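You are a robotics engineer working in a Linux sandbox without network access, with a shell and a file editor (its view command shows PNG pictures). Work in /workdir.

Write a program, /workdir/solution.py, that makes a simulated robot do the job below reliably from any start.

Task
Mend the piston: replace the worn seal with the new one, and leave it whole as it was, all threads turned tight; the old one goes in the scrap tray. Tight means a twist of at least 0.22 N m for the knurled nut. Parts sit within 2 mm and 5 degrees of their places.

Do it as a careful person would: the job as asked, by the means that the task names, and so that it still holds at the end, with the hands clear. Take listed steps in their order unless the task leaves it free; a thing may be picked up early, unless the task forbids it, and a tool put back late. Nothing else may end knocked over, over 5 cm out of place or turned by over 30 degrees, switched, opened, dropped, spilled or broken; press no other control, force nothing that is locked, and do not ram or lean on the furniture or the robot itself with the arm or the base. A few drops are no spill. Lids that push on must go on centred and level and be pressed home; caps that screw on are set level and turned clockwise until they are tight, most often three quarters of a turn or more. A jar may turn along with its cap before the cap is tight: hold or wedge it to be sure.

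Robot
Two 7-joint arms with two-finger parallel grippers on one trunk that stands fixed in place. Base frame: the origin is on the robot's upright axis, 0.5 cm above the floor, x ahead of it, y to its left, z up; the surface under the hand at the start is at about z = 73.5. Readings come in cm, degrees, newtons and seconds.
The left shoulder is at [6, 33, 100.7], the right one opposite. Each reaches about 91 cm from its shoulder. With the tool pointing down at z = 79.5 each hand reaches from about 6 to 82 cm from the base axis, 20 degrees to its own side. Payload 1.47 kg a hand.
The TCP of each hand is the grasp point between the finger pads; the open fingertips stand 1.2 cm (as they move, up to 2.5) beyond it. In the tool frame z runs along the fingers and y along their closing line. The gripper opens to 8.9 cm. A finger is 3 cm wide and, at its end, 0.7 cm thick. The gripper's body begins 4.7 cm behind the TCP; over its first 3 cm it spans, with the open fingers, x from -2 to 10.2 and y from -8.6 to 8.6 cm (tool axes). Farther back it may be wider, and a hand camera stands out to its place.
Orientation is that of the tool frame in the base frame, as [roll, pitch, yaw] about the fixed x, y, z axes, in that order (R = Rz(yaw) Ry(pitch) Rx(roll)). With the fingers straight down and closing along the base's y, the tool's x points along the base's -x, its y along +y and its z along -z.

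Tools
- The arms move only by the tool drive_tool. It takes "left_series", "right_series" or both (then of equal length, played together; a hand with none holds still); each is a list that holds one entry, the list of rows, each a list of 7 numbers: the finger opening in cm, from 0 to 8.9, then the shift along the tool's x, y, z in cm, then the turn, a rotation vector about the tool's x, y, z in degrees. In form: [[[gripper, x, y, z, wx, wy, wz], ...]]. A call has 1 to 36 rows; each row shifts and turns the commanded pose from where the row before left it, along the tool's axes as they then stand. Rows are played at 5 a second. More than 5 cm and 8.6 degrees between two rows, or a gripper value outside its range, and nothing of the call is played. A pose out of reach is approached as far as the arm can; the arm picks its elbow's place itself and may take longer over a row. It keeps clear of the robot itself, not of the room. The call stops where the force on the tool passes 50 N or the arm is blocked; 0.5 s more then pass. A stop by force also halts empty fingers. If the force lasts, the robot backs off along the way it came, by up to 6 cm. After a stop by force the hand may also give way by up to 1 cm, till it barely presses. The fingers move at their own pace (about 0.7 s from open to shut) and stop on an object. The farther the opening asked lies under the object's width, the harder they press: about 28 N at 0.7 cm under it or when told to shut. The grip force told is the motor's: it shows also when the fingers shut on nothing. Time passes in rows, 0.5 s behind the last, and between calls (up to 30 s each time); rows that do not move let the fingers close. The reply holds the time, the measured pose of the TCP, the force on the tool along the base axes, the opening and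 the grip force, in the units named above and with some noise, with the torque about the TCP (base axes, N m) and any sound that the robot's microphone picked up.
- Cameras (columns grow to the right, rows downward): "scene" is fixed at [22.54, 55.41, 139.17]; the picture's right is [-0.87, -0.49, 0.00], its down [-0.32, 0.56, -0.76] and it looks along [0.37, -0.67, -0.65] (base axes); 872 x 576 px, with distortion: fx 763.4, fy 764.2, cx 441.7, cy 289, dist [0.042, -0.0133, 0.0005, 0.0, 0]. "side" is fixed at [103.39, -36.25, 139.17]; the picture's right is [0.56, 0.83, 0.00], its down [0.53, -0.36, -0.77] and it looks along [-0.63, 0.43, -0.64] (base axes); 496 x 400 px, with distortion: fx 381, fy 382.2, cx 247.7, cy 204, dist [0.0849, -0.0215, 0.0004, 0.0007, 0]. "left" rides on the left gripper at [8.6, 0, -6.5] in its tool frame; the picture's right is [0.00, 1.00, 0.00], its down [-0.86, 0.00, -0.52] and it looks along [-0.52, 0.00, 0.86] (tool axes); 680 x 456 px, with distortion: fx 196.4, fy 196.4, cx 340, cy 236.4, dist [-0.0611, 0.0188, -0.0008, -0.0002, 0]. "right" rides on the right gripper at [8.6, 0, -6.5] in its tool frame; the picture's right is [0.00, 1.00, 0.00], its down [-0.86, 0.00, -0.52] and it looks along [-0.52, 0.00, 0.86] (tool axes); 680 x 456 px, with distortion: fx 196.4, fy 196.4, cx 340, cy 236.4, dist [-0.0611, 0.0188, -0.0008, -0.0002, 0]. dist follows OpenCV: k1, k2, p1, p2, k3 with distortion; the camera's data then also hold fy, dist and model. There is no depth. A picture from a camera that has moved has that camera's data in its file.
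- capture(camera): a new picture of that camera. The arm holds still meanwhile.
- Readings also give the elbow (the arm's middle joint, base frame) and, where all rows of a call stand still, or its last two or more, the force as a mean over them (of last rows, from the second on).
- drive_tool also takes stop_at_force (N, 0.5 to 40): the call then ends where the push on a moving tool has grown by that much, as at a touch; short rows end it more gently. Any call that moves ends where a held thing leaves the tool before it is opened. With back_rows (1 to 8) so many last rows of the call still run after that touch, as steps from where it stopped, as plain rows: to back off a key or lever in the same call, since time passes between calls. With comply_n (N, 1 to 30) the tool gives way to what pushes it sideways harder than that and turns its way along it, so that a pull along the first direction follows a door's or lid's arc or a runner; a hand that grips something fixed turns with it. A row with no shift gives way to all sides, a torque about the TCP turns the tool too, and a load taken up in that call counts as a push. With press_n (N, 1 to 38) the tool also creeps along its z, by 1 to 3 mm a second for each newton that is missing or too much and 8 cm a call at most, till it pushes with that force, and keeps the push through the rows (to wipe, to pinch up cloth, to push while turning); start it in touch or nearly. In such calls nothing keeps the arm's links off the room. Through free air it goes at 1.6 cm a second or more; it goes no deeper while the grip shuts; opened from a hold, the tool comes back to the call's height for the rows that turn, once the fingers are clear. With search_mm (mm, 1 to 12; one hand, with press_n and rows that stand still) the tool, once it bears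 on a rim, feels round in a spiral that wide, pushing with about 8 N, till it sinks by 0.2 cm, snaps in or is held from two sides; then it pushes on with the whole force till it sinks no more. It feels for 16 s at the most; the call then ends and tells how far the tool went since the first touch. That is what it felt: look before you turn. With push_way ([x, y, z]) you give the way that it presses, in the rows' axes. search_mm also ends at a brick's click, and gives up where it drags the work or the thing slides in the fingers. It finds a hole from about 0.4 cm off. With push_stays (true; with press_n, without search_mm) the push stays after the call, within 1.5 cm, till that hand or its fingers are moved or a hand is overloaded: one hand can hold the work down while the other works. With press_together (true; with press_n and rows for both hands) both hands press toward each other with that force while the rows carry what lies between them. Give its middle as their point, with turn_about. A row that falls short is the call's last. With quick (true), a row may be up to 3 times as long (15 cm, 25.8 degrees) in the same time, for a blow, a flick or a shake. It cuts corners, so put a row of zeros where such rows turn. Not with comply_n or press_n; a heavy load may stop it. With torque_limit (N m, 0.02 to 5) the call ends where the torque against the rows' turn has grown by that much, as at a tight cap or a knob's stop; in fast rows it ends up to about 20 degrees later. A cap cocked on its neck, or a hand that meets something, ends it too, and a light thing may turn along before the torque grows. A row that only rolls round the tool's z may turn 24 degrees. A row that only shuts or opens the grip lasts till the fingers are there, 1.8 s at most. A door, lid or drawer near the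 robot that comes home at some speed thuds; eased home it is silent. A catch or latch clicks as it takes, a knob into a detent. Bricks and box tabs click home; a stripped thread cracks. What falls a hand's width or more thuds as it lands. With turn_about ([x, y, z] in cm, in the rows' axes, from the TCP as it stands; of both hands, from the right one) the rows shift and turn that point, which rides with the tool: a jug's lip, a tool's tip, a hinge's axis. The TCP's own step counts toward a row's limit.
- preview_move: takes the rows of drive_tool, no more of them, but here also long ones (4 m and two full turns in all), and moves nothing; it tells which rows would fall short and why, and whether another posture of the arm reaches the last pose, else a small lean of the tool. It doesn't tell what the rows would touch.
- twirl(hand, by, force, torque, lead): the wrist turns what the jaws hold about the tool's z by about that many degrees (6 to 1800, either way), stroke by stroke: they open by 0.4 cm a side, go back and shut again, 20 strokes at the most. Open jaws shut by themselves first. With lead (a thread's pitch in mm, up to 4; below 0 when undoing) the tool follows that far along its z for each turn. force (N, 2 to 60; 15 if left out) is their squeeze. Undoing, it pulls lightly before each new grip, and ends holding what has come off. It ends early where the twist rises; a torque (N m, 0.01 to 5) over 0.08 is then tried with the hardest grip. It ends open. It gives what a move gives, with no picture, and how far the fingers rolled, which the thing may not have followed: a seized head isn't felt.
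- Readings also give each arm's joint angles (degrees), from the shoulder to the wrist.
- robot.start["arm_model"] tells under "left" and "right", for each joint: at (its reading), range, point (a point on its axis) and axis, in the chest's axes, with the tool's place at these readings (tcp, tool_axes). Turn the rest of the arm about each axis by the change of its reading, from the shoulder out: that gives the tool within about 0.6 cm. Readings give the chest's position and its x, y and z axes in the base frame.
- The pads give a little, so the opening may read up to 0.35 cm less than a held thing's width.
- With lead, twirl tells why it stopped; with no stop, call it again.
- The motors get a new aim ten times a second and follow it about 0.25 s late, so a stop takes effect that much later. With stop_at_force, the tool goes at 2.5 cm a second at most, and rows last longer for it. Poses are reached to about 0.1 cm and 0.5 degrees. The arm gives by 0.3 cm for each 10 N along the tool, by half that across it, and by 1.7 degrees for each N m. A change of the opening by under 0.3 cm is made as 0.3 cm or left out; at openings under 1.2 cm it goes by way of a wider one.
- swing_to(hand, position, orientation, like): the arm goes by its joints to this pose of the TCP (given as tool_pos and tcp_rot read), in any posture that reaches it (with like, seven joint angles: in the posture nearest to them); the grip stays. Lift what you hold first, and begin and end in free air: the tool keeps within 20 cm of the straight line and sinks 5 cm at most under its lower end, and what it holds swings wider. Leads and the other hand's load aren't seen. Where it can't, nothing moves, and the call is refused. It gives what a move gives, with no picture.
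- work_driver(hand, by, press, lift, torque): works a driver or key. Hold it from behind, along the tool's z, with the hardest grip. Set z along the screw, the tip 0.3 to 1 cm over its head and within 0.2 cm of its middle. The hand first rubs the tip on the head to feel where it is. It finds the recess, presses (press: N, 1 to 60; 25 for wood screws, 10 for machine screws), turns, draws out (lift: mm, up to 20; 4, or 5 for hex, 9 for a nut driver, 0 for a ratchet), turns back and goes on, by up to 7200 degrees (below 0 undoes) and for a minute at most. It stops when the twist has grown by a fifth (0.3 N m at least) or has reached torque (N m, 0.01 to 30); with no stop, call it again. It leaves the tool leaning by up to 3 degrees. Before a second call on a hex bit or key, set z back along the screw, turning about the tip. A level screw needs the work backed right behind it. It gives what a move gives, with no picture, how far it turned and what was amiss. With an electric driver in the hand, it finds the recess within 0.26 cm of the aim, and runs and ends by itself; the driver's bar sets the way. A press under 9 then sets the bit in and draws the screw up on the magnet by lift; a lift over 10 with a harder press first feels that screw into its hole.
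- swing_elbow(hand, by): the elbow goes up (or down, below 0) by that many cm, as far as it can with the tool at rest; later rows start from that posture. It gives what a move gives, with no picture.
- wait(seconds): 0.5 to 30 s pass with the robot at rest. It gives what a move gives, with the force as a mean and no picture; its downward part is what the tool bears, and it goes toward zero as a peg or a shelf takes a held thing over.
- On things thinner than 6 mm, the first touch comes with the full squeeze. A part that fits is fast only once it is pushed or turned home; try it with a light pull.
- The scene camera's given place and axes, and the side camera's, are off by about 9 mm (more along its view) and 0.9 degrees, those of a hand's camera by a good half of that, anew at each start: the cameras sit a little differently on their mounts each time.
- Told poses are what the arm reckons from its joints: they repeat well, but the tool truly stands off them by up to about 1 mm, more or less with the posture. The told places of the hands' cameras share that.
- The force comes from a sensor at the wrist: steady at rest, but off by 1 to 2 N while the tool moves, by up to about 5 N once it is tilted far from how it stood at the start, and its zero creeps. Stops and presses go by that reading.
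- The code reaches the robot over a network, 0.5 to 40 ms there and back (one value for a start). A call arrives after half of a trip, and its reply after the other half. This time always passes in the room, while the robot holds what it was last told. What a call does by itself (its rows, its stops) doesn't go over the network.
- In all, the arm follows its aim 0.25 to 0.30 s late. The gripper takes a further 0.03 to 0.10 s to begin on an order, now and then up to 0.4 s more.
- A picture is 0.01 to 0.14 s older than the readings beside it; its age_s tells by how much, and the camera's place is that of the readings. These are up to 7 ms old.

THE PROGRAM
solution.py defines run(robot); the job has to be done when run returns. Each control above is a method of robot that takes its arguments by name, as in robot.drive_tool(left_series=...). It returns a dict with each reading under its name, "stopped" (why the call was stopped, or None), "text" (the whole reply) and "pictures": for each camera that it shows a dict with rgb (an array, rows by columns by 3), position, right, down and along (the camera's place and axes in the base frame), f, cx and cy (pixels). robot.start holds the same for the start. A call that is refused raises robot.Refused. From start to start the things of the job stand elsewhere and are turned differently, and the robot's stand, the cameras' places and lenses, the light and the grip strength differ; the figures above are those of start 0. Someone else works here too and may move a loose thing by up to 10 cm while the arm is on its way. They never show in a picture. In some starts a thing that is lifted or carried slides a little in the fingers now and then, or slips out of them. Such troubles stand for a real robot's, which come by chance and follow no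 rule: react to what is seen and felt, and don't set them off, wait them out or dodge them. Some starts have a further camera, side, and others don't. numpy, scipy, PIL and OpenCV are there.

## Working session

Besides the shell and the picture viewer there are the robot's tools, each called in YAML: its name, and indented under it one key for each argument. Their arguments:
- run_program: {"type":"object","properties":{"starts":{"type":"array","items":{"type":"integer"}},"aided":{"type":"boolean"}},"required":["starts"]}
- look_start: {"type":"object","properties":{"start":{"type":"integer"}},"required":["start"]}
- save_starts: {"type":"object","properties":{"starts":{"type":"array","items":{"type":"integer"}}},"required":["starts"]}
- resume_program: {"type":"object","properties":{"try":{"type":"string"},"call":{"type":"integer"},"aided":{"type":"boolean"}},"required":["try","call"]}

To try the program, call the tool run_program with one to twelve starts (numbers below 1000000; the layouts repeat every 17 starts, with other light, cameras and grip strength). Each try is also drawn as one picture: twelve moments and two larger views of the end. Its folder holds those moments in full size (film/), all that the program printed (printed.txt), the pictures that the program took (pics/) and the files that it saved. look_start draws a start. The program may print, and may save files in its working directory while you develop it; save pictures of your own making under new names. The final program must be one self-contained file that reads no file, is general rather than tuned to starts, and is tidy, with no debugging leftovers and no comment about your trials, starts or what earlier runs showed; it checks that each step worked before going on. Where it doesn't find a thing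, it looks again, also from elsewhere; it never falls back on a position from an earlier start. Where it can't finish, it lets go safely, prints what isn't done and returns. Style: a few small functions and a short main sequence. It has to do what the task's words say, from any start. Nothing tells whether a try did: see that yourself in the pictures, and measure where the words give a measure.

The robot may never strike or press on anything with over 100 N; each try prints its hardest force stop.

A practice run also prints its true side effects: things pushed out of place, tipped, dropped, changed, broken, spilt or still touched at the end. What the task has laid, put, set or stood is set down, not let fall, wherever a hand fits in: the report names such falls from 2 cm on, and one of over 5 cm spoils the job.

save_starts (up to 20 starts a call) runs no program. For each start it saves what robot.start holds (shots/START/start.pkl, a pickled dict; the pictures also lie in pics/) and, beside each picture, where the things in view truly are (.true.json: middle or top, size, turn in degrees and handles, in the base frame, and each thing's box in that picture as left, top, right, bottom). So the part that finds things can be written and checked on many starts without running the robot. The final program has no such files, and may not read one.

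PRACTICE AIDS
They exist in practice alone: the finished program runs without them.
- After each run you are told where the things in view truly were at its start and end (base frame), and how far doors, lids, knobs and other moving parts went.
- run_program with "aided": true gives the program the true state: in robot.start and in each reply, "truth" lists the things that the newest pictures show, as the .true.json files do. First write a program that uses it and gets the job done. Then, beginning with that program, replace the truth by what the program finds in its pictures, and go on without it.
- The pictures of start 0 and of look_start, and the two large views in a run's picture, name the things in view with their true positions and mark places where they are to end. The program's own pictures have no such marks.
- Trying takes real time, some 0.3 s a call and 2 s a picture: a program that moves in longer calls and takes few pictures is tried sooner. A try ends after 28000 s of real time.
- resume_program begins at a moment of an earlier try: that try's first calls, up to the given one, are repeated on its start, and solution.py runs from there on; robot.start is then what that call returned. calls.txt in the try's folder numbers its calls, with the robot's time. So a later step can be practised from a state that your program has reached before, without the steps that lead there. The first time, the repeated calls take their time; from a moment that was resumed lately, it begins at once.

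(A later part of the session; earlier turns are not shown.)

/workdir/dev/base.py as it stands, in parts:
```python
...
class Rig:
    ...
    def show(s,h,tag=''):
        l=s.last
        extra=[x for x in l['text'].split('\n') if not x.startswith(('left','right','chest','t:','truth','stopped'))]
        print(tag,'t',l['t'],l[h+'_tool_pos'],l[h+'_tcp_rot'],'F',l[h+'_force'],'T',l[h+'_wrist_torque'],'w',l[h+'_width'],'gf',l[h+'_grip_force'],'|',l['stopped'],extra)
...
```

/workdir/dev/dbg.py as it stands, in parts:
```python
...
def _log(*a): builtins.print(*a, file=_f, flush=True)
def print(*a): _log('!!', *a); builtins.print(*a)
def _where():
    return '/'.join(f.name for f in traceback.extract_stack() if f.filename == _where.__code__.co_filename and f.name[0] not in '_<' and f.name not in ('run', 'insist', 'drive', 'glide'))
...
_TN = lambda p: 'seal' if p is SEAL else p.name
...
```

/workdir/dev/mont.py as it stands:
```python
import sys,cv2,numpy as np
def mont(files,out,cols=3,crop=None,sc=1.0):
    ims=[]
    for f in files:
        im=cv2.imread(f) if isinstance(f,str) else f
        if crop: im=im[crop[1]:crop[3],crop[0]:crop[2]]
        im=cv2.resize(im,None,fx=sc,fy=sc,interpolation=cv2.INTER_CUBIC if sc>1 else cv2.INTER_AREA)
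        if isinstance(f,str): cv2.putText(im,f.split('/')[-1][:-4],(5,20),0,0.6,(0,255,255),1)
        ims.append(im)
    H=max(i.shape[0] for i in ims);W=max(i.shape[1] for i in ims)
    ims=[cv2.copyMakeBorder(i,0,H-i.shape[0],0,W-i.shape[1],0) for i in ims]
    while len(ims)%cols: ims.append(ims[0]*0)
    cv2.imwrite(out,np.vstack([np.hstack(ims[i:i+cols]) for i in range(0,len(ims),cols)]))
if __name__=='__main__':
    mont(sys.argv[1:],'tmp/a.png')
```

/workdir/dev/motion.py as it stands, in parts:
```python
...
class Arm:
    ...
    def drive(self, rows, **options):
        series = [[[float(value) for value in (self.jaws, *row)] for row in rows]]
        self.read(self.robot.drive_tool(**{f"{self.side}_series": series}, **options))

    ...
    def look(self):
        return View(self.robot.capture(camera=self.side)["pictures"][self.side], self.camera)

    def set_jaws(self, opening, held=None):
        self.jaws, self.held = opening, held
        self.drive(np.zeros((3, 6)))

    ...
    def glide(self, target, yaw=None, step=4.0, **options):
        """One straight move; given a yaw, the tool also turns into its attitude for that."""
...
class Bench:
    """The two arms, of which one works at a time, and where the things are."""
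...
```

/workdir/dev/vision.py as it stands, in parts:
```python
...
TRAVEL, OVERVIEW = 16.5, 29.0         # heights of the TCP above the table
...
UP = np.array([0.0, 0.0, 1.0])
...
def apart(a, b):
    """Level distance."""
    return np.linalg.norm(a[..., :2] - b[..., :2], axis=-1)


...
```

run_program:
  starts: [9,3,6]
  aided: true

```text
start 9: the program ran to its end; ended at 679 s after 302 calls; force stops 0; side effects: none; picture: runs/019_start9/film.png
truly, at the start (base frame, cm): filler piston middle [50.0, -2.0, 80.6], turned -76.0 degrees; seal middle [51.3, -28.0, 75.7], turned -84.0 degrees; guide ring middle [50.0, -2.0, 84.3], turned -76.0 degrees; end plate middle [50.0, -2.0, 85.4], turned -76.0 degrees; knurled nut middle [50.0, -2.0, 86.8], turned -76.0 degrees; worn seal middle [50.0, -2.0, 83.1], turned -76.0 degrees; scrap tray top [63.1, 12.6, 75.1], turned -101.0 degrees; scrap tray middle [63.1, 12.6, 76.2], turned -101.0 degrees; service tray middle [51.3, -28.0, 75.3], turned -84.0 degrees
truly, at the end (base frame, cm): filler piston middle [50.0, -2.0, 80.6], turned -76.0 degrees; seal middle [51.3, -28.0, 75.7], turned -84.0 degrees; guide ring middle [50.0, -2.0, 84.3], turned -75.0 degrees; end plate middle [7.3, 18.1, 5.1], turned -110.0 degrees; knurled nut middle [45.1, 11.0, 75.6], turned -62.0 degrees; worn seal middle [50.0, -2.0, 83.1], turned -75.0 degrees; scrap tray top [63.1, 12.6, 75.1], turned -101.0 degrees; service tray middle [51.3, -28.0, 75.3], turned -84.0 degrees
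Trouble: the knurled nut is not in the fingers.
Trouble: the knurled nut is not where it was seen.
Trouble: the knurled nut is not in the fingers.
Trouble: the jaws met something wider than the knurled nut.
Trouble: the end plate is not in the fingers.
Trouble: the end plate is nowhere to be seen.
Trouble: the end plate is nowhere to be seen.
Trouble: the end plate is nowhere to be seen.
Trouble: the end plate is nowhere to be seen.
Trouble: the end plate is nowhere to be seen.
Trouble: the end plate is nowhere to be seen.
Trouble: the end plate is nowhere to be seen.
Trouble: the end plate is nowhere to be seen.
Not done: put aside the end plate, put aside the guide ring, scrap the worn seal, refit the new seal, refit the guide ring, refit the end plate, refit the knurled nut.

start 3: the program ran to its end; ended at 614 s after 268 calls; force stops 0; side effects: none; picture: runs/019_start3/film.png
truly, at the start (base frame, cm): filler piston middle [59.8, 2.2, 80.6], turned -84.0 degrees; seal middle [54.6, -23.5, 75.6], turned -73.0 degrees; guide ring middle [59.8, 2.2, 84.2], turned -84.0 degrees; end plate middle [59.8, 2.2, 85.3], turned -84.0 degrees; knurled nut middle [59.8, 2.2, 86.7], turned -84.0 degrees; worn seal middle [59.8, 2.2, 83.0], turned -84.0 degrees; scrap tray top [61.0, 21.0, 75.0], turned -88.0 degrees; scrap tray middle [61.0, 21.0, 76.1], turned -88.0 degrees; service tray middle [54.6, -23.5, 75.2], turned -73.0 degrees
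truly, at the end (base frame, cm): 
Trouble: the knurled nut is not in the fingers.
Trouble: the knurled nut is not where it was seen.
Trouble: the end plate is not in the fingers.
Trouble: the end plate is nowhere to be seen.
Trouble: the end plate is nowhere to be seen.
Trouble: the end plate is nowhere to be seen.
Trouble: the end plate is nowhere to be seen.
Trouble: the end plate is nowhere to be seen.
Trouble: the end plate is nowhere to be seen.
Trouble: the end plate is nowhere to be seen.
Trouble: the end plate is nowhere to be seen.
Not done: put aside the end plate, put aside the guide ring, scrap the worn seal, refit the new seal, refit the guide ring, refit the end plate, refit the knurled nut.

start 6: the program ran to its end; ended at 1163 s after 509 calls; force stops 0; side effects: none; picture: runs/019_start6/film.png
truly, at the start (base frame, cm): filler piston middle [60.6, 0.6, 79.0], turned -88.0 degrees; seal middle [44.8, -21.6, 74.1], turned -93.0 degrees; guide ring middle [60.6, 0.6, 82.7], turned -88.0 degrees; end plate middle [60.6, 0.6, 83.8], turned -88.0 degrees; knurled nut middle [60.6, 0.6, 85.1], turned -88.0 degrees; worn seal middle [60.6, 0.6, 81.5], turned -88.0 degrees; scrap tray top [56.7, 20.5, 73.5], turned -131.0 degrees; service tray middle [44.8, -21.6, 73.7], turned -93.0 degrees; scrap tray middle [56.7, 20.5, 74.6], turned -131.0 degrees; piston leaflet middle [82.3, -9.0, 86.3], turned -90.0 degrees
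truly, at the end (base frame, cm): 
Trouble: the knurled nut is not in the fingers.
Trouble: the end plate is not in the fingers.
Trouble: the guide ring is not in the fingers.
Trouble: the worn seal is not in the fingers.
Trouble: the worn seal is not where it was seen.
Trouble: the worn seal is not in the fingers.
Trouble: the fingers do not get round the worn seal.
Trouble: the fingers do not get round the worn seal.
Trouble: the fingers do not get round the worn seal.
Trouble: the fingers do not get round the worn seal.
Trouble: the fingers do not get round the worn seal.
Trouble: the new seal is not in the fingers.
Trouble: the new seal is not in the fingers.
Trouble: the new seal is nowhere to be seen.
Trouble: the new seal is nowhere to be seen.
Trouble: the new seal is nowhere to be seen.
Trouble: the new seal is nowhere to be seen.
Trouble: the new seal is nowhere to be seen.
Trouble: the new seal is nowhere to be seen.
Trouble: the new seal is nowhere to be seen.
Not done: refit the new seal, refit the guide ring, refit the end plate, refit the knurled nut.
```

```bash
cd /workdir && for s in 9 3 6; do grep -h "^!! INJ\|^!! fell" runs/019_start$s/trace.txt | cut -c4-120 | paste - -; done; grep -h "^      {.*end plate" runs/019_start3/trace.txt | tail -2 | cut -c1-200; awk '/INJECT \(.worn/{f=1} f' runs/019_start6/trace.txt | grep '^      {\|^!!\|grip\|> feel' | cut -c1-200 | head -50
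```

```text
INJECT ('knurled nut', 'put_aside') 0.2	fell to ([47.7, 1.0, 78.3], -32.0, 43) 3.7 h 3.6
INJECT ('end plate', 'put_aside') 0.3	fell to ([7.3, 18.1, 5.1], -110.0, 0) 47.1 h -69.6
INJECT ('knurled nut', 'put_aside') 0.6	fell to ([56.3, 0.8, 77.3], -23.0, 180) 3.7 h 2.7
INJECT ('end plate', 'put_aside') 1.4	fell to ([59.8, 2.2, 85.3], -84.0, 0) 0.1 h 10.7
INJECT ('knurled nut', 'put_aside') 0.7	fell to ([42.2, 4.3, 74.0], 119.0, 180) 18.8 h 0.9
INJECT ('end plate', 'put_aside') 0.3	fell to ([60.6, 0.6, 83.8], -96.0, 0) 0.0 h 10.7
INJECT ('guide ring', 'put_aside') 0.8	fell to ([60.1, 0.5, 83.4], -89.0, 18) 0.5 h 10.3
INJECT ('worn seal', 'scrap') 1.4	fell to ([58.9, 7.7, 75.1], 148.0, 141) 7.2 h 2.0
INJECT ('new seal', 'refit') 1.0	fell to ([44.8, -21.6, 74.1], -93.0, 0) 27.3 h 1.0
      {'filler piston': ([59.8, 2.2, 80.6], -84.0, 0), 'seal': ([54.6, -23.5, 75.6], -73.0, 0), 'guide ring': ([59.8, 2.2, 84.2], -84.0, 0), 'end plate': ([59.8, 2.2, 85.3], -84.0, 0), 'knurled nut': 
!! INJECT ('worn seal', 'scrap') 1.4
      {'worn seal': ([58.9, 7.7, 75.1], 148.0, 141)}
!! fell to ([58.9, 7.7, 75.1], 148.0, 141) 7.2 h 2.0
!! Trouble: the worn seal is not in the fingers.
   > feel_top worn seal -0.92 axis err [0.01 0.03]
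!! Trouble: the worn seal is not where it was seen.
   > feel_top worn seal -0.79 axis err [0.02 0.03]
268 560.1 scrap/take/pick_up/grip/descend l [58.57, 8.28, 77.98] [-179.8, 0.2, 75.0] F [0.6, -0.3, -0.2] Tz -0.01 w 7.4 gf 0.0 j7 92.1 
269 561.9 scrap/take/pick_up/grip/set_jaws l [58.86, 8.53, 78.39] [-179.9, 0.2, 75.1] F [2.6, 1.9, 4.9] Tz -0.07 w 3.65 gf 3.7 j7 91.8 
!! Trouble: the worn seal is not in the fingers.
      {'worn seal': ([58.1, 8.2, 74.9], 147.0, 149)}
   > feel_top worn seal -0.86 axis err [0.02 0.03]
287 611.0 scrap/take/pick_up/grip/descend l [58.89, 8.32, 76.63] [179.8, 0.4, 79.8] F [0.7, -0.2, 0.3] Tz -0.02 w 7.4 gf 0.4 j7 97.5 row 11 (left hand): touch
288 612.0 scrap/take/pick_up/grip/descend/nudge l [58.97, 8.3, 76.57] [179.7, 0.4, 79.8] F [0.5, -0.4, 2.6] Tz -0.01 w 7.45 gf 0.4 j7 97.5 
!! Trouble: the fingers do not get round the worn seal.
   > feel_top worn seal -0.76 axis err [0.01 0.03]
302 660.3 scrap/take/pick_up/grip/descend l [58.41, 8.12, 76.66] [-179.8, 0.0, 84.9] F [0.3, -0.4, 0.7] Tz -0.02 w 7.4 gf 0.3 j7 104.8 row 10 (left hand): touch
303 661.2 scrap/take/pick_up/grip/descend/nudge l [58.46, 8.12, 76.63] [180.0, 0.1, 84.9] F [0.1, 0.1, 2.9] Tz -0.01 w 7.45 gf 0.6 j7 104.8 
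!! Trouble: the fingers do not get round the worn seal.
   > feel_top worn seal -0.73 axis err [0.03 0.03]
317 709.5 scrap/take/pick_up/grip/descend l [58.52, 8.29, 76.65] [-180.0, 0.0, 80.2] F [0.2, -0.1, 1.4] Tz -0.03 w 7.4 gf 0.2 j7 102.0 row 10 (left hand): touch
318 710.4 scrap/take/pick_up/grip/descend/nudge l [58.59, 8.28, 76.61] [179.8, 0.1, 80.2] F [0.5, 0.0, 2.3] Tz -0.03 w 7.45 gf 0.9 j7 102.0 
!! Trouble: the fingers do not get round the worn seal.
   > feel_top worn seal -0.76 axis err [0.02 0.03]
332 761.6 scrap/take/pick_up/grip/descend l [58.62, 8.19, 76.63] [-179.9, 0.1, 79.6] F [0.7, -0.5, 0.5] Tz -0.04 w 7.4 gf 0.1 j7 101.9 row 11 (left hand): touch
333 762.6 scrap/take/pick_up/grip/descend/nudge l [58.66, 8.18, 76.6] [179.8, 0.1, 79.6] F [0.9, -0.8, 3.1] Tz -0.03 w 7.45 gf 0.5 j7 101.9 
!! Trouble: the fingers do not get round the worn seal.
   > feel_top worn seal -0.75 axis err [0.01 0.04]
351 818.7 scrap/take/pick_up/grip/descend l [58.37, 8.17, 76.61] [179.9, 0.3, 84.8] F [0.5, 0.1, 1.4] Tz -0.02 w 7.4 gf 0.6 j7 106.8 row 10 (left hand): touch
352 819.7 scrap/take/pick_up/grip/descend/nudge l [58.43, 8.16, 76.59] [179.7, 0.4, 84.8] F [0.6, -0.1, 2.6] Tz -0.04 w 7.45 gf 0.6 j7 106.7 
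!! Trouble: the fingers do not get round the worn seal.
   > feel_top worn seal -0.72 axis err [0.05 0.05]
367 875.5 scrap/take/pick_up/grip/descend l [58.08, 8.37, 76.84] [179.9, 0.1, 84.6] F [0.7, -0.7, -0.1] Tz -0.04 w 7.4 gf 0.1 j7 106.7 
368 877.1 scrap/take/pick_up/grip/set_jaws l [58.31, 8.33, 77.24] [179.4, 0.2, 84.6] F [2.6, 0.4, 4.9] Tz -0.13 w 4.47 gf 25.4 j7 106.7 
   > grip ('worn seal', 'hold', array([-0.09,  0.  ,  2.48]), 'err', array([-0.01,  0.07,  0.06]))
      {'worn seal': ([56.5, 20.5, 87.4], -96.0, 149)}
389 936.8 refit/take/pick_up/grip/descend r [44.84, -21.68, 75.83] [179.9, 0.3, 161.4] F [-0.2, -0.6, -0.5] Tz -0.02 w 7.35 gf 0.0 j7 -149.5 
390 938.4 refit/take/pick_up/grip/set_jaws r [44.85, -21.66, 75.91] [179.9, 0.4, 161.4] F [-0.1, -0.6, 2.1] Tz -0.03 w 4.4 gf 23.8 j7 -149.5 
   > grip ('new seal', 'hold', array([0.04, 0.  , 2.41]), 'err', array([ 0.02, -0.05, -0.08]))
!! INJECT ('new seal', 'refit') 1.0
!! fell to ([44.8, -21.6, 74.1], -93.0, 0) 27.3 h 1.0
!! Trouble: the new seal is not in the fingers.
   > feel_top new seal 1.58 axis err [-0.02  0.  ]
407 967.9 refit/take/take_off/grip/descend r [60.57, 0.64, 83.38] [179.8, 0.2, 176.6] F [-0.3, -0.4, -0.2] Tz -0.01 w 7.4 gf 0.0 j7 -146.1 
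408 969.4 refit/take/take_off/grip/set_jaws r [60.77, 0.13, 83.35] [-179.7, 0.2, 176.4] F [-0.1, -5.0, 0.1] Tz -0.02 w 4.8 gf 27.8 j7 -146.1 
   > grip ('new seal', 'hold', array([-0.  , -0.  ,  2.48]), 'err', array([15.78, 22.2 ,  7.4 ]))
!! Trouble: the new seal is not in the fingers.
!! Trouble: the new seal is nowhere to be seen.
!! Trouble: the new seal is nowhere to be seen.
!! Trouble: the new seal is nowhere to be seen.
```

```bash
cd /workdir && ls runs/019_start3/film | tail -4; python - <<'E'
import sys,glob; sys.path.insert(0,'dev')
from mont import mont
import cv2
ims=[]
for s in (3,6):
    im=cv2.imread(f'runs/019_start{s}/film.png'); print(im.shape); ims.append(im[int(im.shape[0]*0.58):])
mont(ims,'tmp/a.png',cols=1,sc=0.85)
E
```

```text
08_386s.png
09_456s.png
10_537s.png
11_614s.png
(1000, 1280, 3)
(1000, 1280, 3)
```

View /workdir/tmp/a.png

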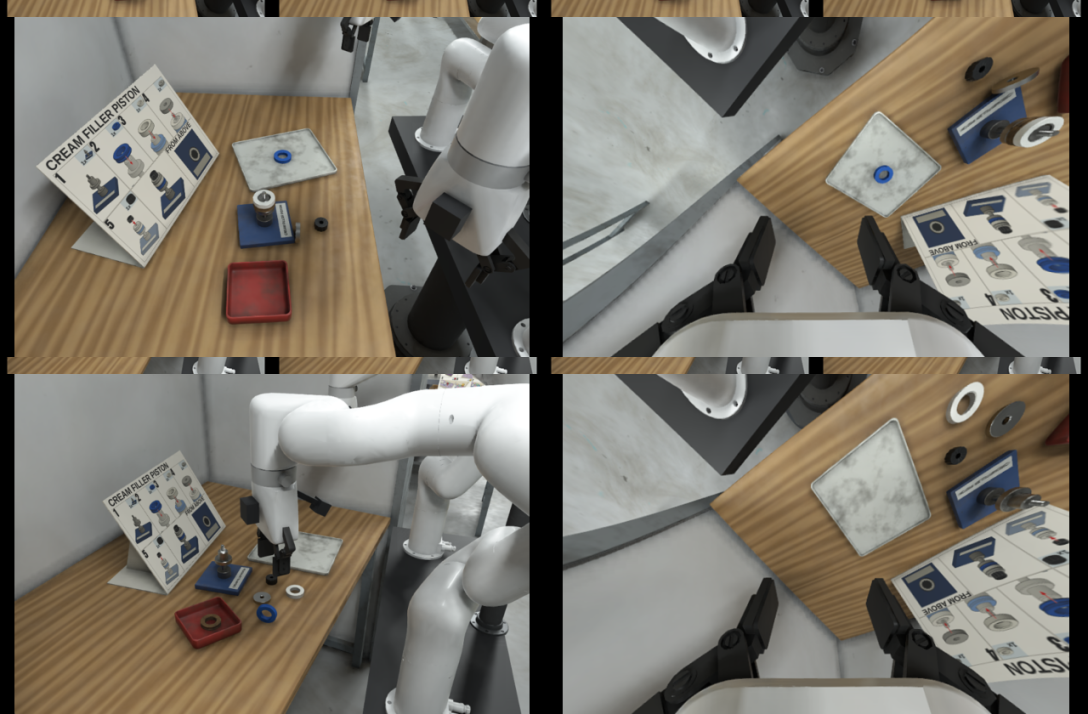

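```bash
cd /workdir && grep -A12 '^408 ' runs/019_start6/trace.txt | cut -c1-230; cat > dev/inj2.py <<'E'


# ---- recovery test: the harness lets go during the straight lift ----
_cnt = {}; _rise = Bench.rise; _busy = []
def _rs(b):
    a = b.arm
    if not hasattr(_rs, 'rng'): _rs.rng = np.random.default_rng(int(abs(a.robot.start['left_tool_pos'][0] * 1000 + a.robot.start['right_tool_pos'][1] * 100)) + _SEED)
    key = (a.held and a.held.name, _where().split('/')[0])
    if not a.held or not _where().endswith('take') or _cnt.get(key, 0) >= _N.get(key, 0): return _rise(b)
    _cnt[key] = _cnt.get(key, 0) + 1; part, j = a.held, a.jaws
    h = _rs.rng.uniform(1, b.table + TRAVEL - a.pos[2])
    _log('!! INJECT', key, round(h, 1))
    a.glide(a.pos + UP * h, step=0.5)
    a.set_jaws(part.width + 0.8); a.drive(np.zeros((6, 6))); a.look()
    _log('!! fell to', _T[_TN(part)], round(apart(np.array(_T[_TN(part)][0]), b.piston), 1), 'h', round(_T[_TN(part)][0][2] - b.table, 1))
    a.set_jaws(j, held=part)
Bench.rise = _rs
E
(cat dev/vision.py dev/motion.py dev/dbg.py dev/inj2.py; echo "_SEED=1; _N={('knurled nut','put_aside'):1,('end plate','put_aside'):1,('knurled nut','refit'):1}") > solution.py
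```

```text
408 969.4 refit/take/take_off/grip/set_jaws r [60.77, 0.13, 83.35] [-179.7, 0.2, 176.4] F [-0.1, -5.0, 0.1] Tz -0.02 w 4.8 gf 27.8 j7 -146.1 
   > grip ('new seal', 'hold', array([-0.  , -0.  ,  2.48]), 'err', array([15.78, 22.2 ,  7.4 ]))
409 970.4 refit/take/take_off/pull/nudge r [60.77, 0.12, 83.36] [-179.7, 0.1, 176.4] F [1.6, -4.3, -2.8] Tz -0.02 w 4.8 gf 28.2 j7 -146.1 
410 971.3 refit/take/take_off/pull/nudge r [60.74, 0.14, 83.42] [-179.7, 0.0, 176.4] F [-0.5, -5.7, -4.0] Tz -0.02 w 4.8 gf 27.8 j7 -146.1 
411 972.3 refit/take/take_off/pull/nudge r [60.73, 0.16, 83.57] [-179.7, -0.1, 176.4] F [0.0, -5.2, -5.1] Tz -0.01 w 4.8 gf 28.0 j7 -146.1 
412 973.2 refit/take/take_off/pull/nudge r [60.74, 0.14, 83.99] [-179.7, 0.0, 176.4] F [-0.3, -5.8, -3.6] Tz 0.0 w 4.8 gf 28.1 j7 -146.1 
413 974.2 refit/take/take_off/pull/nudge r [60.76, 0.13, 84.22] [-179.8, 0.0, 176.4] F [-0.5, -4.9, -3.8] Tz -0.03 w 4.8 gf 28.2 j7 -146.2 
414 975.2 refit/take/take_off/pull/nudge r [60.63, 0.59, 84.93] [179.8, 0.2, 176.7] F [-0.1, -0.6, 0.2] Tz -0.01 w 4.8 gf 27.9 j7 -146.1 
415 978.2 refit/take/rise/move r [60.64, 0.6, 89.52] [179.8, 0.2, 176.6] F [-0.2, -0.6, -0.7] Tz -0.02 w 4.8 gf 27.4 j7 -145.8 
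416 979.9 refit/free_spot/peek/move r [48.55, 0.51, 94.66] [-179.9, 0.0, 178.3] F [-0.1, -0.5, -0.5] Tz -0.01 w 4.8 gf 27.9 j7 -139.8 
418 981.9 refit/set_down/hover/travel/move r [43.34, 14.94, 89.63] [-179.9, -0.1, -178.1] F [-0.2, -0.7, -0.4] Tz -0.02 w 4.8 gf 28.0 j7 -128.5 
419 987.9 refit/set_down/descend r [43.32, 14.91, 77.33] [-179.9, -0.2, -178.1] F [-0.5, -0.3, -0.3] Tz -0.02 w 4.8 gf 28.0 j7 -128.2 
420 990.6 refit/set_down/descend r [43.34, 14.98, 75.44] [-179.8, -0.1, -178.2] F [-0.5, -0.8, 0.5] Tz -0.01 w 4.88 gf 26.5 j7 -127.9 row 11 (right hand): touch
```

run_program:
  starts: [0,2,5,8,10,11]
  aided: true

```text
start 0: the program ran to its end; ended at 1152 s after 431 calls; force stops 0; side effects: none; picture: runs/020_start0/film.png
truly, at the start (base frame, cm): filler piston middle [55.8, 4.9, 79.5], turned -83.0 degrees; seal middle [58.2, -18.9, 74.5], turned -94.0 degrees; guide ring middle [55.8, 4.9, 83.1], turned -83.0 degrees; end plate middle [55.8, 4.9, 84.2], turned -83.0 degrees; knurled nut middle [55.8, 4.9, 85.6], turned -83.0 degrees; worn seal middle [55.8, 4.9, 81.9], turned -83.0 degrees; scrap tray top [54.3, 19.8, 73.9], turned -83.0 degrees; service tray middle [58.2, -18.9, 74.1], turned -94.0 degrees; scrap tray middle [54.3, 19.8, 75.0], turned -83.0 degrees
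truly, at the end (base frame, cm): filler piston middle [55.7, 4.9, 79.5], turned -80.0 degrees; seal middle [55.7, 5.0, 81.9], turned -72.0 degrees; guide ring middle [55.7, 4.9, 83.1], turned -76.0 degrees; end plate middle [55.8, 5.0, 84.2], turned -76.0 degrees; knurled nut middle [51.2, 2.0, 77.0], turned -60.0 degrees; worn seal middle [54.4, 19.7, 74.5], turned -67.0 degrees; scrap tray top [54.3, 19.8, 73.9], turned -83.0 degrees; scrap tray middle [54.3, 19.8, 75.0], turned -83.0 degrees; service tray middle [58.2, -19.0, 74.1], turned -94.0 degrees
Trouble: the knurled nut is not in the fingers.
Trouble: the end plate is not in the fingers.
Trouble: the end plate is not in the fingers.
Trouble: the knurled nut is not in the fingers.
Trouble: the knurled nut is not in the fingers.
Trouble: the jaws met something wider than the knurled nut.
Trouble: the jaws met something wider than the knurled nut.
Trouble: the fingers do not get round the knurled nut.
Trouble: the fingers do not get round the knurled nut.
Trouble: the jaws met something wider than the knurled nut.
Trouble: the jaws met something wider than the knurled nut.
Trouble: something is in the way above the knurled nut.
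Not done: refit the knurled nut.

start 2: the program ran to its end; ended at 655 s after 277 calls; force stops 5, the hardest at 68 N; side effects: wj nut on the floor; picture: runs/020_start2/film.png
truly, at the start (base frame, cm): filler piston middle [60.6, 11.7, 79.6], turned -61.0 degrees; seal middle [47.1, -15.3, 74.7], turned -85.0 degrees; guide ring middle [60.6, 11.7, 83.3], turned -61.0 degrees; end plate middle [60.6, 11.7, 84.4], turned -61.0 degrees; knurled nut middle [60.6, 11.7, 85.8], turned -61.0 degrees; worn seal middle [60.6, 11.7, 82.1], turned -61.0 degrees; scrap tray top [50.4, 31.2, 74.1], turned -70.0 degrees; scrap tray middle [50.4, 31.2, 75.2], turned -70.0 degrees; service tray middle [47.1, -15.3, 74.3], turned -85.0 degrees
truly, at the end (base frame, cm): filler piston middle [59.9, 13.1, 79.6], turned -45.0 degrees; seal middle [47.1, -15.3, 74.7], turned -85.0 degrees; guide ring middle [59.9, 13.1, 83.3], turned -45.0 degrees; end plate middle [59.9, 13.1, 84.4], turned -49.0 degrees; knurled nut middle [-116.8, 194.1, 0.6], turned 30.0 degrees; worn seal middle [59.9, 13.1, 82.1], turned -45.0 degrees; scrap tray top [50.4, 31.2, 74.1], turned -70.0 degrees; scrap tray middle [50.4, 31.2, 75.2], turned -70.0 degrees; service tray middle [47.1, -15.3, 74.3], turned -85.0 degrees
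Trouble: the knurled nut is not in the fingers.
Trouble: the knurled nut is not in the fingers.
Trouble: [ 69.1 -24.3] is out of the left arm's reach.
Trouble: the fingers do not get round the knurled nut.
Trouble: [85.1 -7.4] is out of the left arm's reach.
Trouble: the right hand does not get to [ 65.7 -49.3  90.3].
Trouble: the right hand does not get to [ 65.7 -49.3  90.3].
Trouble: the right hand does not get to [ 65.7 -49.3  90.3].
Trouble: the right hand does not get to [ 65.7 -49.3  90.3].
Not done: put aside the knurled nut, put aside the end plate, put aside the guide ring, scrap the worn seal, refit the new seal, refit the guide ring, refit the end plate, refit the knurled nut.

start 5: the program ran to its end; ended at 730 s after 278 calls; force stops 0; side effects: none; picture: runs/020_start5/film.png
truly, at the start (base frame, cm): filler piston middle [57.4, -19.7, 79.2], turned -71.0 degrees; seal middle [43.5, -41.4, 74.3], turned -107.0 degrees; guide ring middle [57.4, -19.7, 82.8], turned -71.0 degrees; end plate middle [57.4, -19.7, 83.9], turned -71.0 degrees; knurled nut middle [57.4, -19.7, 85.3], turned -71.0 degrees; worn seal middle [57.4, -19.7, 81.7], turned -71.0 degrees; scrap tray top [57.0, 2.3, 73.7], turned -107.0 degrees; scrap tray middle [57.0, 2.3, 74.8], turned -107.0 degrees; service tray middle [43.5, -41.4, 73.9], turned -107.0 degrees
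truly, at the end (base frame, cm): filler piston middle [57.5, -19.7, 79.2], turned -69.0 degrees; seal middle [57.5, -19.7, 81.6], turned -80.0 degrees; guide ring middle [57.5, -19.8, 82.8], turned -69.0 degrees; end plate middle [57.5, -19.7, 83.9], turned -66.0 degrees; knurled nut middle [57.5, -19.7, 85.3], turned -100.0 degrees; worn seal middle [57.0, 2.2, 74.3], turned -49.0 degrees; scrap tray top [57.1, 2.3, 73.7], turned -107.0 degrees; service tray middle [43.5, -41.4, 73.9], turned -107.0 degrees
Trouble: the knurled nut is not in the fingers.
Trouble: the end plate is not in the fingers.
Trouble: the knurled nut is not in the fingers.
The nut took a twist of 0.38 N m.
The piston is mended.

start 8: the program ran to its end; ended at 653 s after 218 calls; force stops 0; side effects: none; picture: runs/020_start8/film.png
truly, at the start (base frame, cm): filler piston middle [55.8, 5.9, 78.9], turned -81.0 degrees; seal middle [58.9, -21.7, 74.0], turned -94.0 degrees; guide ring middle [55.8, 5.9, 82.6], turned -81.0 degrees; end plate middle [55.8, 5.9, 83.7], turned -81.0 degrees; knurled nut middle [55.8, 5.9, 85.1], turned -81.0 degrees; worn seal middle [55.8, 5.9, 81.4], turned -81.0 degrees; scrap tray top [56.0, 23.9, 73.4], turned -71.0 degrees; scrap tray middle [56.0, 23.9, 74.5], turned -71.0 degrees; service tray middle [58.9, -21.7, 73.6], turned -94.0 degrees
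truly, at the end (base frame, cm): filler piston middle [54.6, 5.8, 78.9], turned -67.0 degrees; seal middle [58.9, -21.8, 74.0], turned -94.0 degrees; guide ring middle [54.6, 5.8, 82.6], turned -67.0 degrees; end plate middle [56.4, -7.7, 73.5], turned 63.0 degrees; knurled nut middle [41.0, 2.2, 73.9], turned -66.0 degrees; worn seal middle [54.6, 5.8, 81.4], turned -67.0 degrees; scrap tray top [56.0, 23.9, 73.4], turned -71.0 degrees; scrap tray middle [56.0, 23.9, 74.5], turned -71.0 degrees; service tray middle [58.9, -21.9, 73.6], turned -93.0 degrees
Trouble: the knurled nut is not in the fingers.
Trouble: the end plate is not in the fingers.
Trouble: the end plate is not where it was seen.
Trouble: the fingers do not get round the end plate.
Trouble: the fingers do not get round the end plate.
Trouble: the fingers do not get round the end plate.
Trouble: the fingers do not get round the end plate.
Trouble: the fingers do not get round the end plate.
Trouble: the fingers do not get round the end plate.
Trouble: the fingers do not get round the end plate.
Not done: put aside the end plate, put aside the guide ring, scrap the worn seal, refit the new seal, refit the guide ring, refit the end plate, refit the knurled nut.

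start 10: the program ran to its end; ended at 766 s after 296 calls; force stops 0; side effects: none; picture: runs/020_start10/film.png
truly, at the start (base frame, cm): filler piston middle [45.2, -0.6, 80.4], turned -71.0 degrees; seal middle [47.3, -25.2, 75.4], turned -88.0 degrees; guide ring middle [45.2, -0.6, 84.0], turned -71.0 degrees; end plate middle [45.2, -0.6, 85.1], turned -71.0 degrees; knurled nut middle [45.2, -0.6, 86.5], turned -71.0 degrees; worn seal middle [45.2, -0.6, 82.8], turned -71.0 degrees; scrap tray top [57.6, 17.2, 74.8], turned -87.0 degrees; service tray middle [47.3, -25.2, 75.0], turned -88.0 degrees; scrap tray middle [57.6, 17.2, 75.9], turned -87.0 degrees
truly, at the end (base frame, cm): filler piston middle [45.3, -0.7, 80.4], turned -68.0 degrees; seal middle [45.3, -0.7, 82.8], turned -65.0 degrees; guide ring middle [45.3, -0.7, 84.0], turned -69.0 degrees; end plate middle [45.4, -0.7, 85.1], turned -70.0 degrees; knurled nut middle [45.3, -0.7, 86.5], turned 40.0 degrees; worn seal middle [57.6, 17.1, 75.4], turned -50.0 degrees; scrap tray top [57.6, 17.2, 74.8], turned -87.0 degrees; service tray middle [47.3, -25.2, 75.0], turned -88.0 degrees; scrap tray middle [57.6, 17.2, 75.9], turned -87.0 degrees
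Trouble: the knurled nut is not in the fingers.
Trouble: the end plate is not in the fingers.
Trouble: the knurled nut is not in the fingers.
The nut took a twist of 0.39 N m.
The piston is mended.

start 11: the program ran to its end; ended at 925 s after 342 calls; force stops 0; side effects: none; picture: runs/020_start11/film.png
truly, at the start (base frame, cm): filler piston middle [63.5, 4.1, 79.5], turned -104.0 degrees; seal middle [72.8, -21.1, 74.5], turned -64.0 degrees; guide ring middle [63.5, 4.1, 83.1], turned -104.0 degrees; end plate middle [63.5, 4.1, 84.2], turned -104.0 degrees; knurled nut middle [63.5, 4.1, 85.6], turned -104.0 degrees; worn seal middle [63.5, 4.1, 81.9], turned -104.0 degrees; scrap tray top [65.9, 23.4, 73.9], turned -90.0 degrees; scrap tray middle [65.9, 23.4, 75.0], turned -90.0 degrees; service tray middle [72.8, -21.1, 74.1], turned -64.0 degrees
truly, at the end (base frame, cm): filler piston middle [63.3, 4.4, 79.5], turned -99.0 degrees; seal middle [63.3, 4.4, 81.9], turned 113.0 degrees; guide ring middle [63.3, 4.4, 83.1], turned -98.0 degrees; end plate middle [63.3, 4.5, 84.2], turned -96.0 degrees; knurled nut middle [63.3, 4.4, 85.6], turned -129.0 degrees; worn seal middle [65.6, 23.2, 74.5], turned -82.0 degrees; scrap tray top [65.9, 23.4, 73.9], turned -90.0 degrees; scrap tray middle [65.9, 23.4, 75.0], turned -90.0 degrees
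Trouble: the knurled nut is not in the fingers.
Trouble: the knurled nut does not come off.
Trouble: the end plate is not in the fingers.
Trouble: the new seal is not in the fingers.
Trouble: the knurled nut is not in the fingers.
The nut took a twist of 0.36 N m.
The piston is mended.
```

```bash
cd /workdir && for s in 0 2 5 8 10 11; do echo $s; grep -h "^!! INJ\|^!! fell" runs/020_start$s/trace.txt | cut -c11-120 | paste - -; done; cat > dev/show.sh <<'E'
#!/bin/bash
# show.sh run pattern n
awk -v p="$2" '$0~p{f=1} f' /workdir/runs/$1/trace.txt | grep -v 'match_p\|spot_piston\|peek/\|rise/' | head -${3:-40} | sed 's#put_aside/take/##; s#refit/take/##; s#scrap/take/##; s/ j7 [-0-9.]*//; s/; the commanded pose.*//' | cut -c1-${4:-170}
E
chmod +x dev/show.sh; dev/show.sh 020_start2 'INJECT' 46
```

```text
0
('knurled nut', 'put_aside') 1.1	 ([55.8, 4.9, 86.2], -45.0, 0) 0.1 h 12.7
('end plate', 'put_aside') 2.6	 ([55.8, 4.9, 84.2], -81.0, 0) 0.1 h 10.7
('knurled nut', 'refit') 12.9	 ([38.3, 0.5, 74.4], -165.0, 180) 17.9 h 0.9
2
('knurled nut', 'put_aside') 1.2	 ([60.6, 11.7, 86.4], 88.0, 0) 0.1 h 12.6
5
('knurled nut', 'put_aside') 1.1	 ([57.4, -19.7, 85.9], -45.0, 0) 0.1 h 12.6
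('end plate', 'put_aside') 2.8	 ([57.5, -19.7, 84.0], -66.0, 0) 0.0 h 10.7
('knurled nut', 'refit') 9.0	 ([44.3, -18.8, 74.2], -64.0, 0) 13.2 h 0.9
8
('knurled nut', 'put_aside') 1.2	 ([55.8, 5.9, 85.7], -48.0, 0) 0.8 h 12.7
('end plate', 'put_aside') 2.7	 ([56.4, -7.7, 73.5], 63.0, 180) 12.9 h 0.5
10
('knurled nut', 'put_aside') 1.4	 ([45.2, -0.6, 87.1], -56.0, 0) 0.0 h 12.6
('end plate', 'put_aside') 1.1	 ([45.4, -0.7, 85.1], -70.0, 0) 0.1 h 10.6
('knurled nut', 'refit') 9.3	 ([39.7, 12.2, 75.3], 64.0, 0) 14.1 h 0.8
11
('knurled nut', 'put_aside') 1.1	 ([63.5, 4.1, 86.2], 41.0, 0) 0.1 h 12.7
('end plate', 'put_aside') 3.6	 ([63.4, 4.4, 84.2], -96.0, 0) 0.1 h 10.7
('knurled nut', 'refit') 2.6	 ([49.8, 4.8, 74.4], -103.0, 0) 13.5 h 0.9
!! INJECT ('knurled nut', 'put_aside') 1.2
44 175.0 put_aside/take l [60.6, 11.75, 90.02] [179.4, 0.5, 164.0] F [-0.4, 0.1, -0.7] Tz 0.01 w 3.29 gf 28.0 
45 176.4 set_jaws l [60.6, 11.75, 90.02] [179.4, 0.5, 164.0] F [-0.4, 0.1, -0.5] Tz 0.0 w 4.0 gf 0.1 
46 178.1 put_aside/take l [60.6, 11.75, 90.02] [179.4, 0.5, 164.0] F [-0.3, 0.1, -0.5] Tz 0.0 w 4.0 gf 0.0 
      {'end plate': ([60.7, 11.7, 84.4], -61.0, 0), 'knurled nut': ([60.6, 11.7, 86.4], 88.0, 0)}
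!! fell to ([60.6, 11.7, 86.4], 88.0, 0) 0.1 h 12.6
48 179.6 set_jaws l [60.6, 11.75, 90.02] [179.4, 0.5, 164.0] F [-0.4, 0.1, -0.4] Tz 0.01 w 1.51 gf 0.1 
!! Trouble: the knurled nut is not in the fingers.
49 181.1 empty_hand/set_jaws l [60.6, 11.75, 90.02] [179.4, 0.5, 164.0] F [-0.3, 0.1, -0.5] Tz 0.0 w 4.6 gf 0.0 
55 195.5 take_off/feel_top/travel/move l [60.62, 11.75, 90.22] [179.9, -0.2, -166.0] F [0.0, -0.1, -0.3] Tz 0.01 w 1.6 gf 0.1 
56 196.7 take_off/feel_top/descend l [60.65, 11.73, 89.89] [179.9, -0.2, -166.0] F [-0.5, -0.1, 0.5] Tz 0.01 w 1.6 gf 0.1 row 3 (left hand): touch
57 197.7 take_off/feel_top/descend/nudge l [60.66, 11.72, 89.88] [-180.0, -0.1, -166.0] F [-1.9, 0.4, 3.3] Tz -0.01 w 1.6 gf 0.0 
   > feel_top knurled nut 0.61 axis err [0.06 0.02]
58 198.8 take_off/move l [60.62, 11.74, 90.68] [179.9, -0.2, -166.0] F [-0.2, 0.2, -0.1] Tz 0.0 w 1.6 gf 0.1 
59 200.8 take_off/set_jaws l [60.64, 11.67, 90.69] [179.9, -0.2, -166.0] F [-0.2, 0.1, 0.1] Tz 0.0 w 5.4 gf 0.0 
60 203.2 take_off/grip/descend l [60.67, 11.77, 87.6] [179.9, -0.2, -166.0] F [-0.3, -0.2, 0.2] Tz 0.0 w 5.4 gf 0.1 
61 204.7 take_off/grip/set_jaws l [60.68, 11.76, 87.62] [179.9, -0.2, -166.0] F [-0.2, -0.5, 0.6] Tz 0.0 w 3.29 gf 28.3 
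   > grip ('knurled nut', 'hold', array([ 0.01, -0.  ,  2.63]), 'err', array([ 0.06,  0.02, -0.53]))
62 250.4 take_off/twirl l [61.84, 11.29, 87.54] [-180.0, 0.2, 139.8] F [-0.3, 0.1, -0.2] Tz 0.01 w 0.0 gf 16.5 the grip shut on nothing heard: thud, thud, thud, thud fing
!! Trouble: the knurled nut is not in the fingers.
63 252.0 empty_hand/set_jaws l [61.86, 11.3, 87.55] [-180.0, 0.2, 139.8] F [-0.1, 0.0, -0.2] Tz 0.01 w 4.6 gf 0.0  heard: thud, thud, thud, thud
      {'filler piston': ([59.9, 13.1, 79.6], -45.0, 0), 'guide ring': ([59.9, 13.1, 83.3], -45.0, 0), 'end plate': ([59.9, 13.1, 84.4], -49.0, 0), 'knurled nut': ([-116.8
70 269.5 take_off/feel_top/travel/move l [59.9, 13.07, 90.32] [179.7, -0.2, -105.6] F [-0.4, 0.2, 0.2] Tz 0.0 w 1.6 gf 0.2 
71 271.9 take_off/feel_top/descend l [59.95, 13.12, 88.49] [179.7, -0.2, -105.6] F [-0.4, -0.2, 0.2] Tz -0.01 w 1.6 gf 0.2 
   > feel_top knurled nut -0.78 axis err [ 0.03 -0.02]
72 273.0 take_off/move l [59.96, 13.1, 89.43] [179.5, 0.2, -105.1] F [-0.5, 0.0, 0.0] Tz 0.01 w 1.6 gf 0.0 
   > spot_part ('knurled nut', None)
   > spot_part ('knurled nut', None)
   > spot_part ('knurled nut', (array([ 69.9 , -24.62,  77.31]), 0.83))
   > spot_part ('knurled nut', None)
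   > spot_part ('knurled nut', None)
   > spot_part ('knurled nut', (array([ 71.49, -25.43,  75.55]), 0.73))
   > spot_part ('knurled nut', None)
   > spot_part ('knurled nut', (array([83.75, -7.1 , 75.9 ]), 0.77))
   > spot_part ('knurled nut', None)
   > spot_part ('knurled nut', None)
   > spot_part ('knurled nut', (array([ 69.07, -24.33,  77.83]), 0.69))
!! Trouble: [ 69.1 -24.3] is out of the left arm's reach.
100 324.8 take_off/feel_top/travel/move l [59.94, 13.08, 90.37] [179.9, 0.1, -105.5] F [-0.4, -0.1, 0.1] Tz 0.0 w 1.6 gf 0.0 
101 327.1 take_off/feel_top/descend l [59.96, 13.07, 88.46] [179.9, 0.1, -105.5] F [-0.9, -0.1, 0.0] Tz 0.0 w 1.6 gf 0.1 
   > feel_top knurled nut -0.81 axis err [ 0.04 -0.03]
102 328.3 take_off/move l [59.94, 13.08, 89.45] [179.9, 0.1, -105.5] F [-0.8, -0.1, -0.4] Tz 0.0 w 1.6 gf 0.0 
104 331.2 choose_arm/park/move l [55.26, 14.82, 96.77] [179.9, 0.0, -105.5] F [-0.6, -0.3, -0.5] Tz 0.0 w 1.6 gf 0.1 
105 333.8 choose_arm/park l [36.01, 33.01, 105.76] [179.9, -0.1, -139.7] F [-0.2, -0.6, -0.4] Tz 0.01 w 1.6 gf 0.0 
   > fit_mount (array([ 0.08,  0.3 ,  0.  , -0.49, -0.21,  0.27]), np.float64(1.0))
   > spot_part ('knurled nut', None)
```

```bash
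cd /workdir && awk '/INJECT/{f=1} f' runs/020_start2/trace.txt | grep -B3 'spot_part.*array' | grep -v '^--' | sed 's/.*nut., //' | paste - - - - | cut -c1-120; grep 'passe\|block\|force on' runs/020_start2/trace.txt | cut -c1-260 | head -4; dev/show.sh 020_start8 'twirl' 42
```

```text
0.78)	0.79)	0.79)	(array([ 69.9 , -24.62,  77.31]), 0.83))
0.79)	0.8)	0.79)	(array([ 71.49, -25.43,  75.55]), 0.73))
0.74)	0.75)	0.75)	(array([83.75, -7.1 , 75.9 ]), 0.77))
0.75)	0.75)	0.75)	(array([ 69.07, -24.33,  77.83]), 0.69))
0.66)	0.65)	0.64)	(array([59.38, 13.22, 73.81]), 0.69))
0.79)	0.77)	0.75)	(array([85.55, -6.02, 74.07]), 0.85))
0.7)	0.7)	0.68)	(array([59.15, 13.15, 73.95]), 0.75))
0.69)	0.68)	0.67)	(array([58.72, 13.02, 74.47]), 0.77))
0.79)	0.79)	0.77)	(array([ 71.6 , -25.49,  75.41]), 0.65))
0.68)	0.69)	0.7)	(array([85.13, -7.55, 74.64]), 0.73))
0.74)	0.75)	0.74)	(array([ 71.9 , -25.53,  75.4 ]), 0.71))
0.73)	0.74)	0.74)	(array([85.14, -7.37, 74.59]), 0.81))
0.66)	0.65)	0.65)	(array([71.05, -1.24, 74.5 ]), 0.69))
0.67)	0.6)	0.57)	(array([81.8 , -8.47, 72.96]), 0.35))
0.79)	0.77)	0.76)	(array([86.83, -1.9 , 73.56]), 0.81))
0.74)	0.74)	0.74)	(array([ 65.71, -49.26,  75.33]), 0.65))
226 557.2 put_aside/take/pick_up/hover/travel/move r [66.09, -47.92, 90.73] [178.6, 4.6, 99.1] F [-0.8, 0.0, 0.0] Tz 0.02 w 5.4 gf 0.0 j7 -111.1 row 2 (right hand): the force on the tool passed its limit at 68 N (the readings are from after the stop); the comm
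240 585.0 put_aside/take/pick_up/visit/search/peek/move r [63.11, -47.76, 91.58] [-179.4, -0.4, 130.6] F [0.3, -0.9, 0.5] Tz -0.01 w 5.4 gf 0.1 j7 -154.3 row 11 (right hand): the force on the tool passed its limit at 50 N (the readings are from after the stop)
243 588.1 put_aside/take/pick_up/visit/search/peek/move r [65.76, -47.67, 90.43] [-179.9, 3.1, 130.4] F [0.1, 0.2, 0.1] Tz 0.0 w 5.4 gf 0.2 j7 -152.5 row 2 (right hand): the force on the tool passed its limit at 66 N (the readings are from after the stop); the
258 617.4 put_aside/take/pick_up/visit/search/peek/move r [65.94, -47.88, 90.12] [-179.2, 4.0, 131.1] F [-0.1, 0.9, -0.6] Tz 0.01 w 5.4 gf 0.1 j7 -152.4 row 2 (right hand): the force on the tool passed its limit at 68 N (the readings are from after the stop); 
40 114.5 take_off/twirl r [55.81, 5.87, 87.43] [179.9, 0.5, -157.2] F [-0.6, -0.3, 0.0] Tz 0.0 w 5.07 gf 0.0  fingers rolled: -740.0 strokes: 5
41 175.4 take_off/twirl r [55.77, 5.83, 88.23] [179.5, 0.2, -147.1] F [-0.4, 0.1, -0.5] Tz 0.0 w 3.35 gf 27.6 it has come off its thread and is still held fingers rolled:
!! INJECT ('knurled nut', 'put_aside') 1.2
42 177.0 put_aside/take r [55.83, 5.85, 89.43] [179.5, 0.2, -147.1] F [-0.6, 0.1, -0.5] Tz 0.0 w 3.35 gf 28.0 
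43 178.3 set_jaws r [55.83, 5.85, 89.43] [179.5, 0.2, -147.1] F [-0.5, 0.2, -0.3] Tz -0.01 w 3.98 gf 0.0 
44 180.1 put_aside/take r [55.83, 5.85, 89.43] [179.5, 0.2, -147.1] F [-0.5, 0.1, -0.4] Tz 0.0 w 3.98 gf 0.1 
      {'knurled nut': ([55.8, 5.9, 85.7], -48.0, 0)}
!! fell to ([55.8, 5.9, 85.7], -48.0, 0) 0.8 h 12.7
46 181.7 set_jaws r [55.83, 5.85, 89.43] [179.5, 0.2, -147.1] F [-0.5, 0.2, -0.4] Tz 0.01 w 1.48 gf 0.0 
!! Trouble: the knurled nut is not in the fingers.
47 183.2 empty_hand/set_jaws r [55.83, 5.85, 89.43] [179.5, 0.2, -147.1] F [-0.5, 0.2, -0.3] Tz 0.0 w 4.56 gf 0.0 
52 188.7 take_off/feel_top/travel/move r [55.87, 5.08, 89.51] [-180.0, -0.1, -177.8] F [-0.3, 0.3, -0.3] Tz -0.01 w 1.56 gf 0.0 
53 190.0 take_off/feel_top/descend r [55.89, 5.11, 89.07] [180.0, -0.1, -177.9] F [-0.7, -0.4, 0.3] Tz 0.0 w 1.56 gf 0.0 row 4 (right hand): touch
54 190.9 take_off/feel_top/descend/nudge r [55.9, 5.14, 89.06] [180.0, -0.1, -177.9] F [-1.6, -0.9, 2.9] Tz -0.01 w 1.56 gf 0.1 
   > feel_top knurled nut 0.59 axis err [ 0.08 -0.8 ]
55 192.1 take_off/move r [55.86, 5.12, 89.9] [-180.0, -0.1, -177.8] F [-0.4, 0.5, -0.1] Tz 0.0 w 1.56 gf 0.2 
56 193.7 take_off/set_jaws r [55.87, 5.12, 89.91] [-180.0, -0.1, -177.6] F [-0.4, 0.3, -0.2] Tz 0.0 w 5.34 gf 0.0 
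57 196.0 take_off/grip/descend r [55.87, 5.14, 86.79] [-180.0, -0.1, -177.6] F [-0.3, 0.1, 0.0] Tz 0.01 w 5.34 gf 0.1 
58 197.6 take_off/grip/set_jaws r [55.78, 5.81, 87.0] [179.4, 0.2, -177.4] F [3.1, 10.9, -0.3] Tz -0.01 w 3.31 gf 27.2 
   > grip ('knurled nut', 'hold', array([-0.01, -0.  ,  2.62]), 'err', array([ 0.08, -0.8 , -0.63]))
59 223.7 take_off/twirl r [55.93, 6.47, 87.6] [179.7, -0.2, -148.7] F [-0.3, 0.0, -0.6] Tz 0.0 w 3.35 gf 27.5 it has come off its thread and is still held fingers rolled:
61 227.4 put_aside/set_down/hover/travel/move r [42.42, 2.05, 89.47] [-179.9, 0.0, 178.9] F [-0.1, 0.1, -0.6] Tz -0.01 w 3.35 gf 27.9 
62 233.3 put_aside/set_down/descend r [42.41, 2.11, 77.5] [-180.0, 0.0, 179.0] F [-0.3, 0.1, -0.3] Tz 0.0 w 3.35 gf 28.7 
63 236.0 put_aside/set_down/descend r [42.43, 2.18, 75.49] [-180.0, 0.0, 179.0] F [-0.3, 0.2, -0.1] Tz -0.01 w 3.35 gf 28.6 row 10 (right hand): touch
64 236.9 put_aside/set_down/descend/nudge r [42.43, 2.18, 75.48] [-180.0, 0.0, 179.0] F [-2.0, -1.5, 4.6] Tz 0.01 w 3.35 gf 27.7 
65 238.7 put_aside/set_down/set_jaws r [42.42, 2.18, 75.49] [-180.0, 0.0, 179.0] F [-0.6, 0.3, -0.1] Tz -0.01 w 4.25 gf 0.0 
      {'filler piston': ([54.6, 5.8, 78.9], -67.0, 0), 'guide ring': ([54.6, 5.8, 82.6], -67.0, 0), 'end plate': ([54.6, 5.8, 83.7], -67.0, 0), 'knurled nut': ([41.0, 2.2
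71 250.2 take_off/feel_top/travel/move r [54.92, 5.14, 89.47] [-179.9, 0.0, 178.2] F [-0.2, 0.0, -0.2] Tz 0.0 w 3.43 gf 0.1 
72 253.2 take_off/feel_top/descend r [54.92, 5.18, 86.63] [-179.9, 0.0, 178.2] F [-0.5, -0.1, 0.5] Tz -0.01 w 3.43 gf 0.1 row 13 (right hand): touch
73 254.1 take_off/feel_top/descend/nudge r [54.91, 5.17, 86.62] [179.9, 0.1, 178.3] F [-0.4, 0.2, 2.7] Tz 0.01 w 3.47 gf 0.2 
   > feel_top end plate 0.02 axis err [ 0.29 -0.65]
74 255.3 take_off/move r [54.87, 5.12, 87.44] [-179.9, 0.0, 178.2] F [-0.2, -0.1, -0.3] Tz 0.0 w 3.43 gf 0.0 
75 256.9 take_off/set_jaws r [54.87, 5.13, 87.44] [-179.9, 0.0, 178.2] F [-0.2, 0.0, -0.4] Tz -0.01 w 6.94 gf 0.1 
76 258.6 take_off/grip/descend r [54.9, 5.16, 85.7] [-179.9, 0.0, 178.2] F [-0.5, -0.1, -0.4] Tz 0.0 w 6.94 gf 0.1 
77 260.2 take_off/grip/set_jaws r [54.77, 5.71, 85.89] [179.5, 0.1, 178.5] F [0.4, 7.5, -0.4] Tz -0.02 w 4.8 gf 28.2 
   > grip ('end plate', 'hold', array([ 0.01, -0.  ,  2.53]), 'err', array([ 0.29, -0.65, -0.03]))
!! INJECT ('end plate', 'put_aside') 2.7
78 262.3 put_aside/take r [54.91, 5.2, 88.39] [-179.9, 0.0, 178.2] F [-0.4, 0.1, -1.6] Tz 0.0 w 4.8 gf 27.7 
79 263.7 set_jaws r [54.91, 5.2, 88.39] [-179.9, 0.0, 178.2] F [-0.3, 0.0, -0.2] Tz -0.01 w 5.66 gf 0.2 
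80 265.5 put_aside/take r [54.91, 5.2, 88.39] [-179.9, 0.0, 178.2] F [-0.3, -0.1, -0.3] Tz -0.01 w 5.66 gf 0.1 
      {'seal': ([58.9, -21.8, 74.0], -93.0, 0), 'end plate': ([56.4, -7.7, 73.5], 63.0, 180), 'service tray': ([58.9, -21.9, 73.6], -93.0, 0)}
!! fell to ([56.4, -7.7, 73.5], 63.0, 180) 12.9 h 0.5
```

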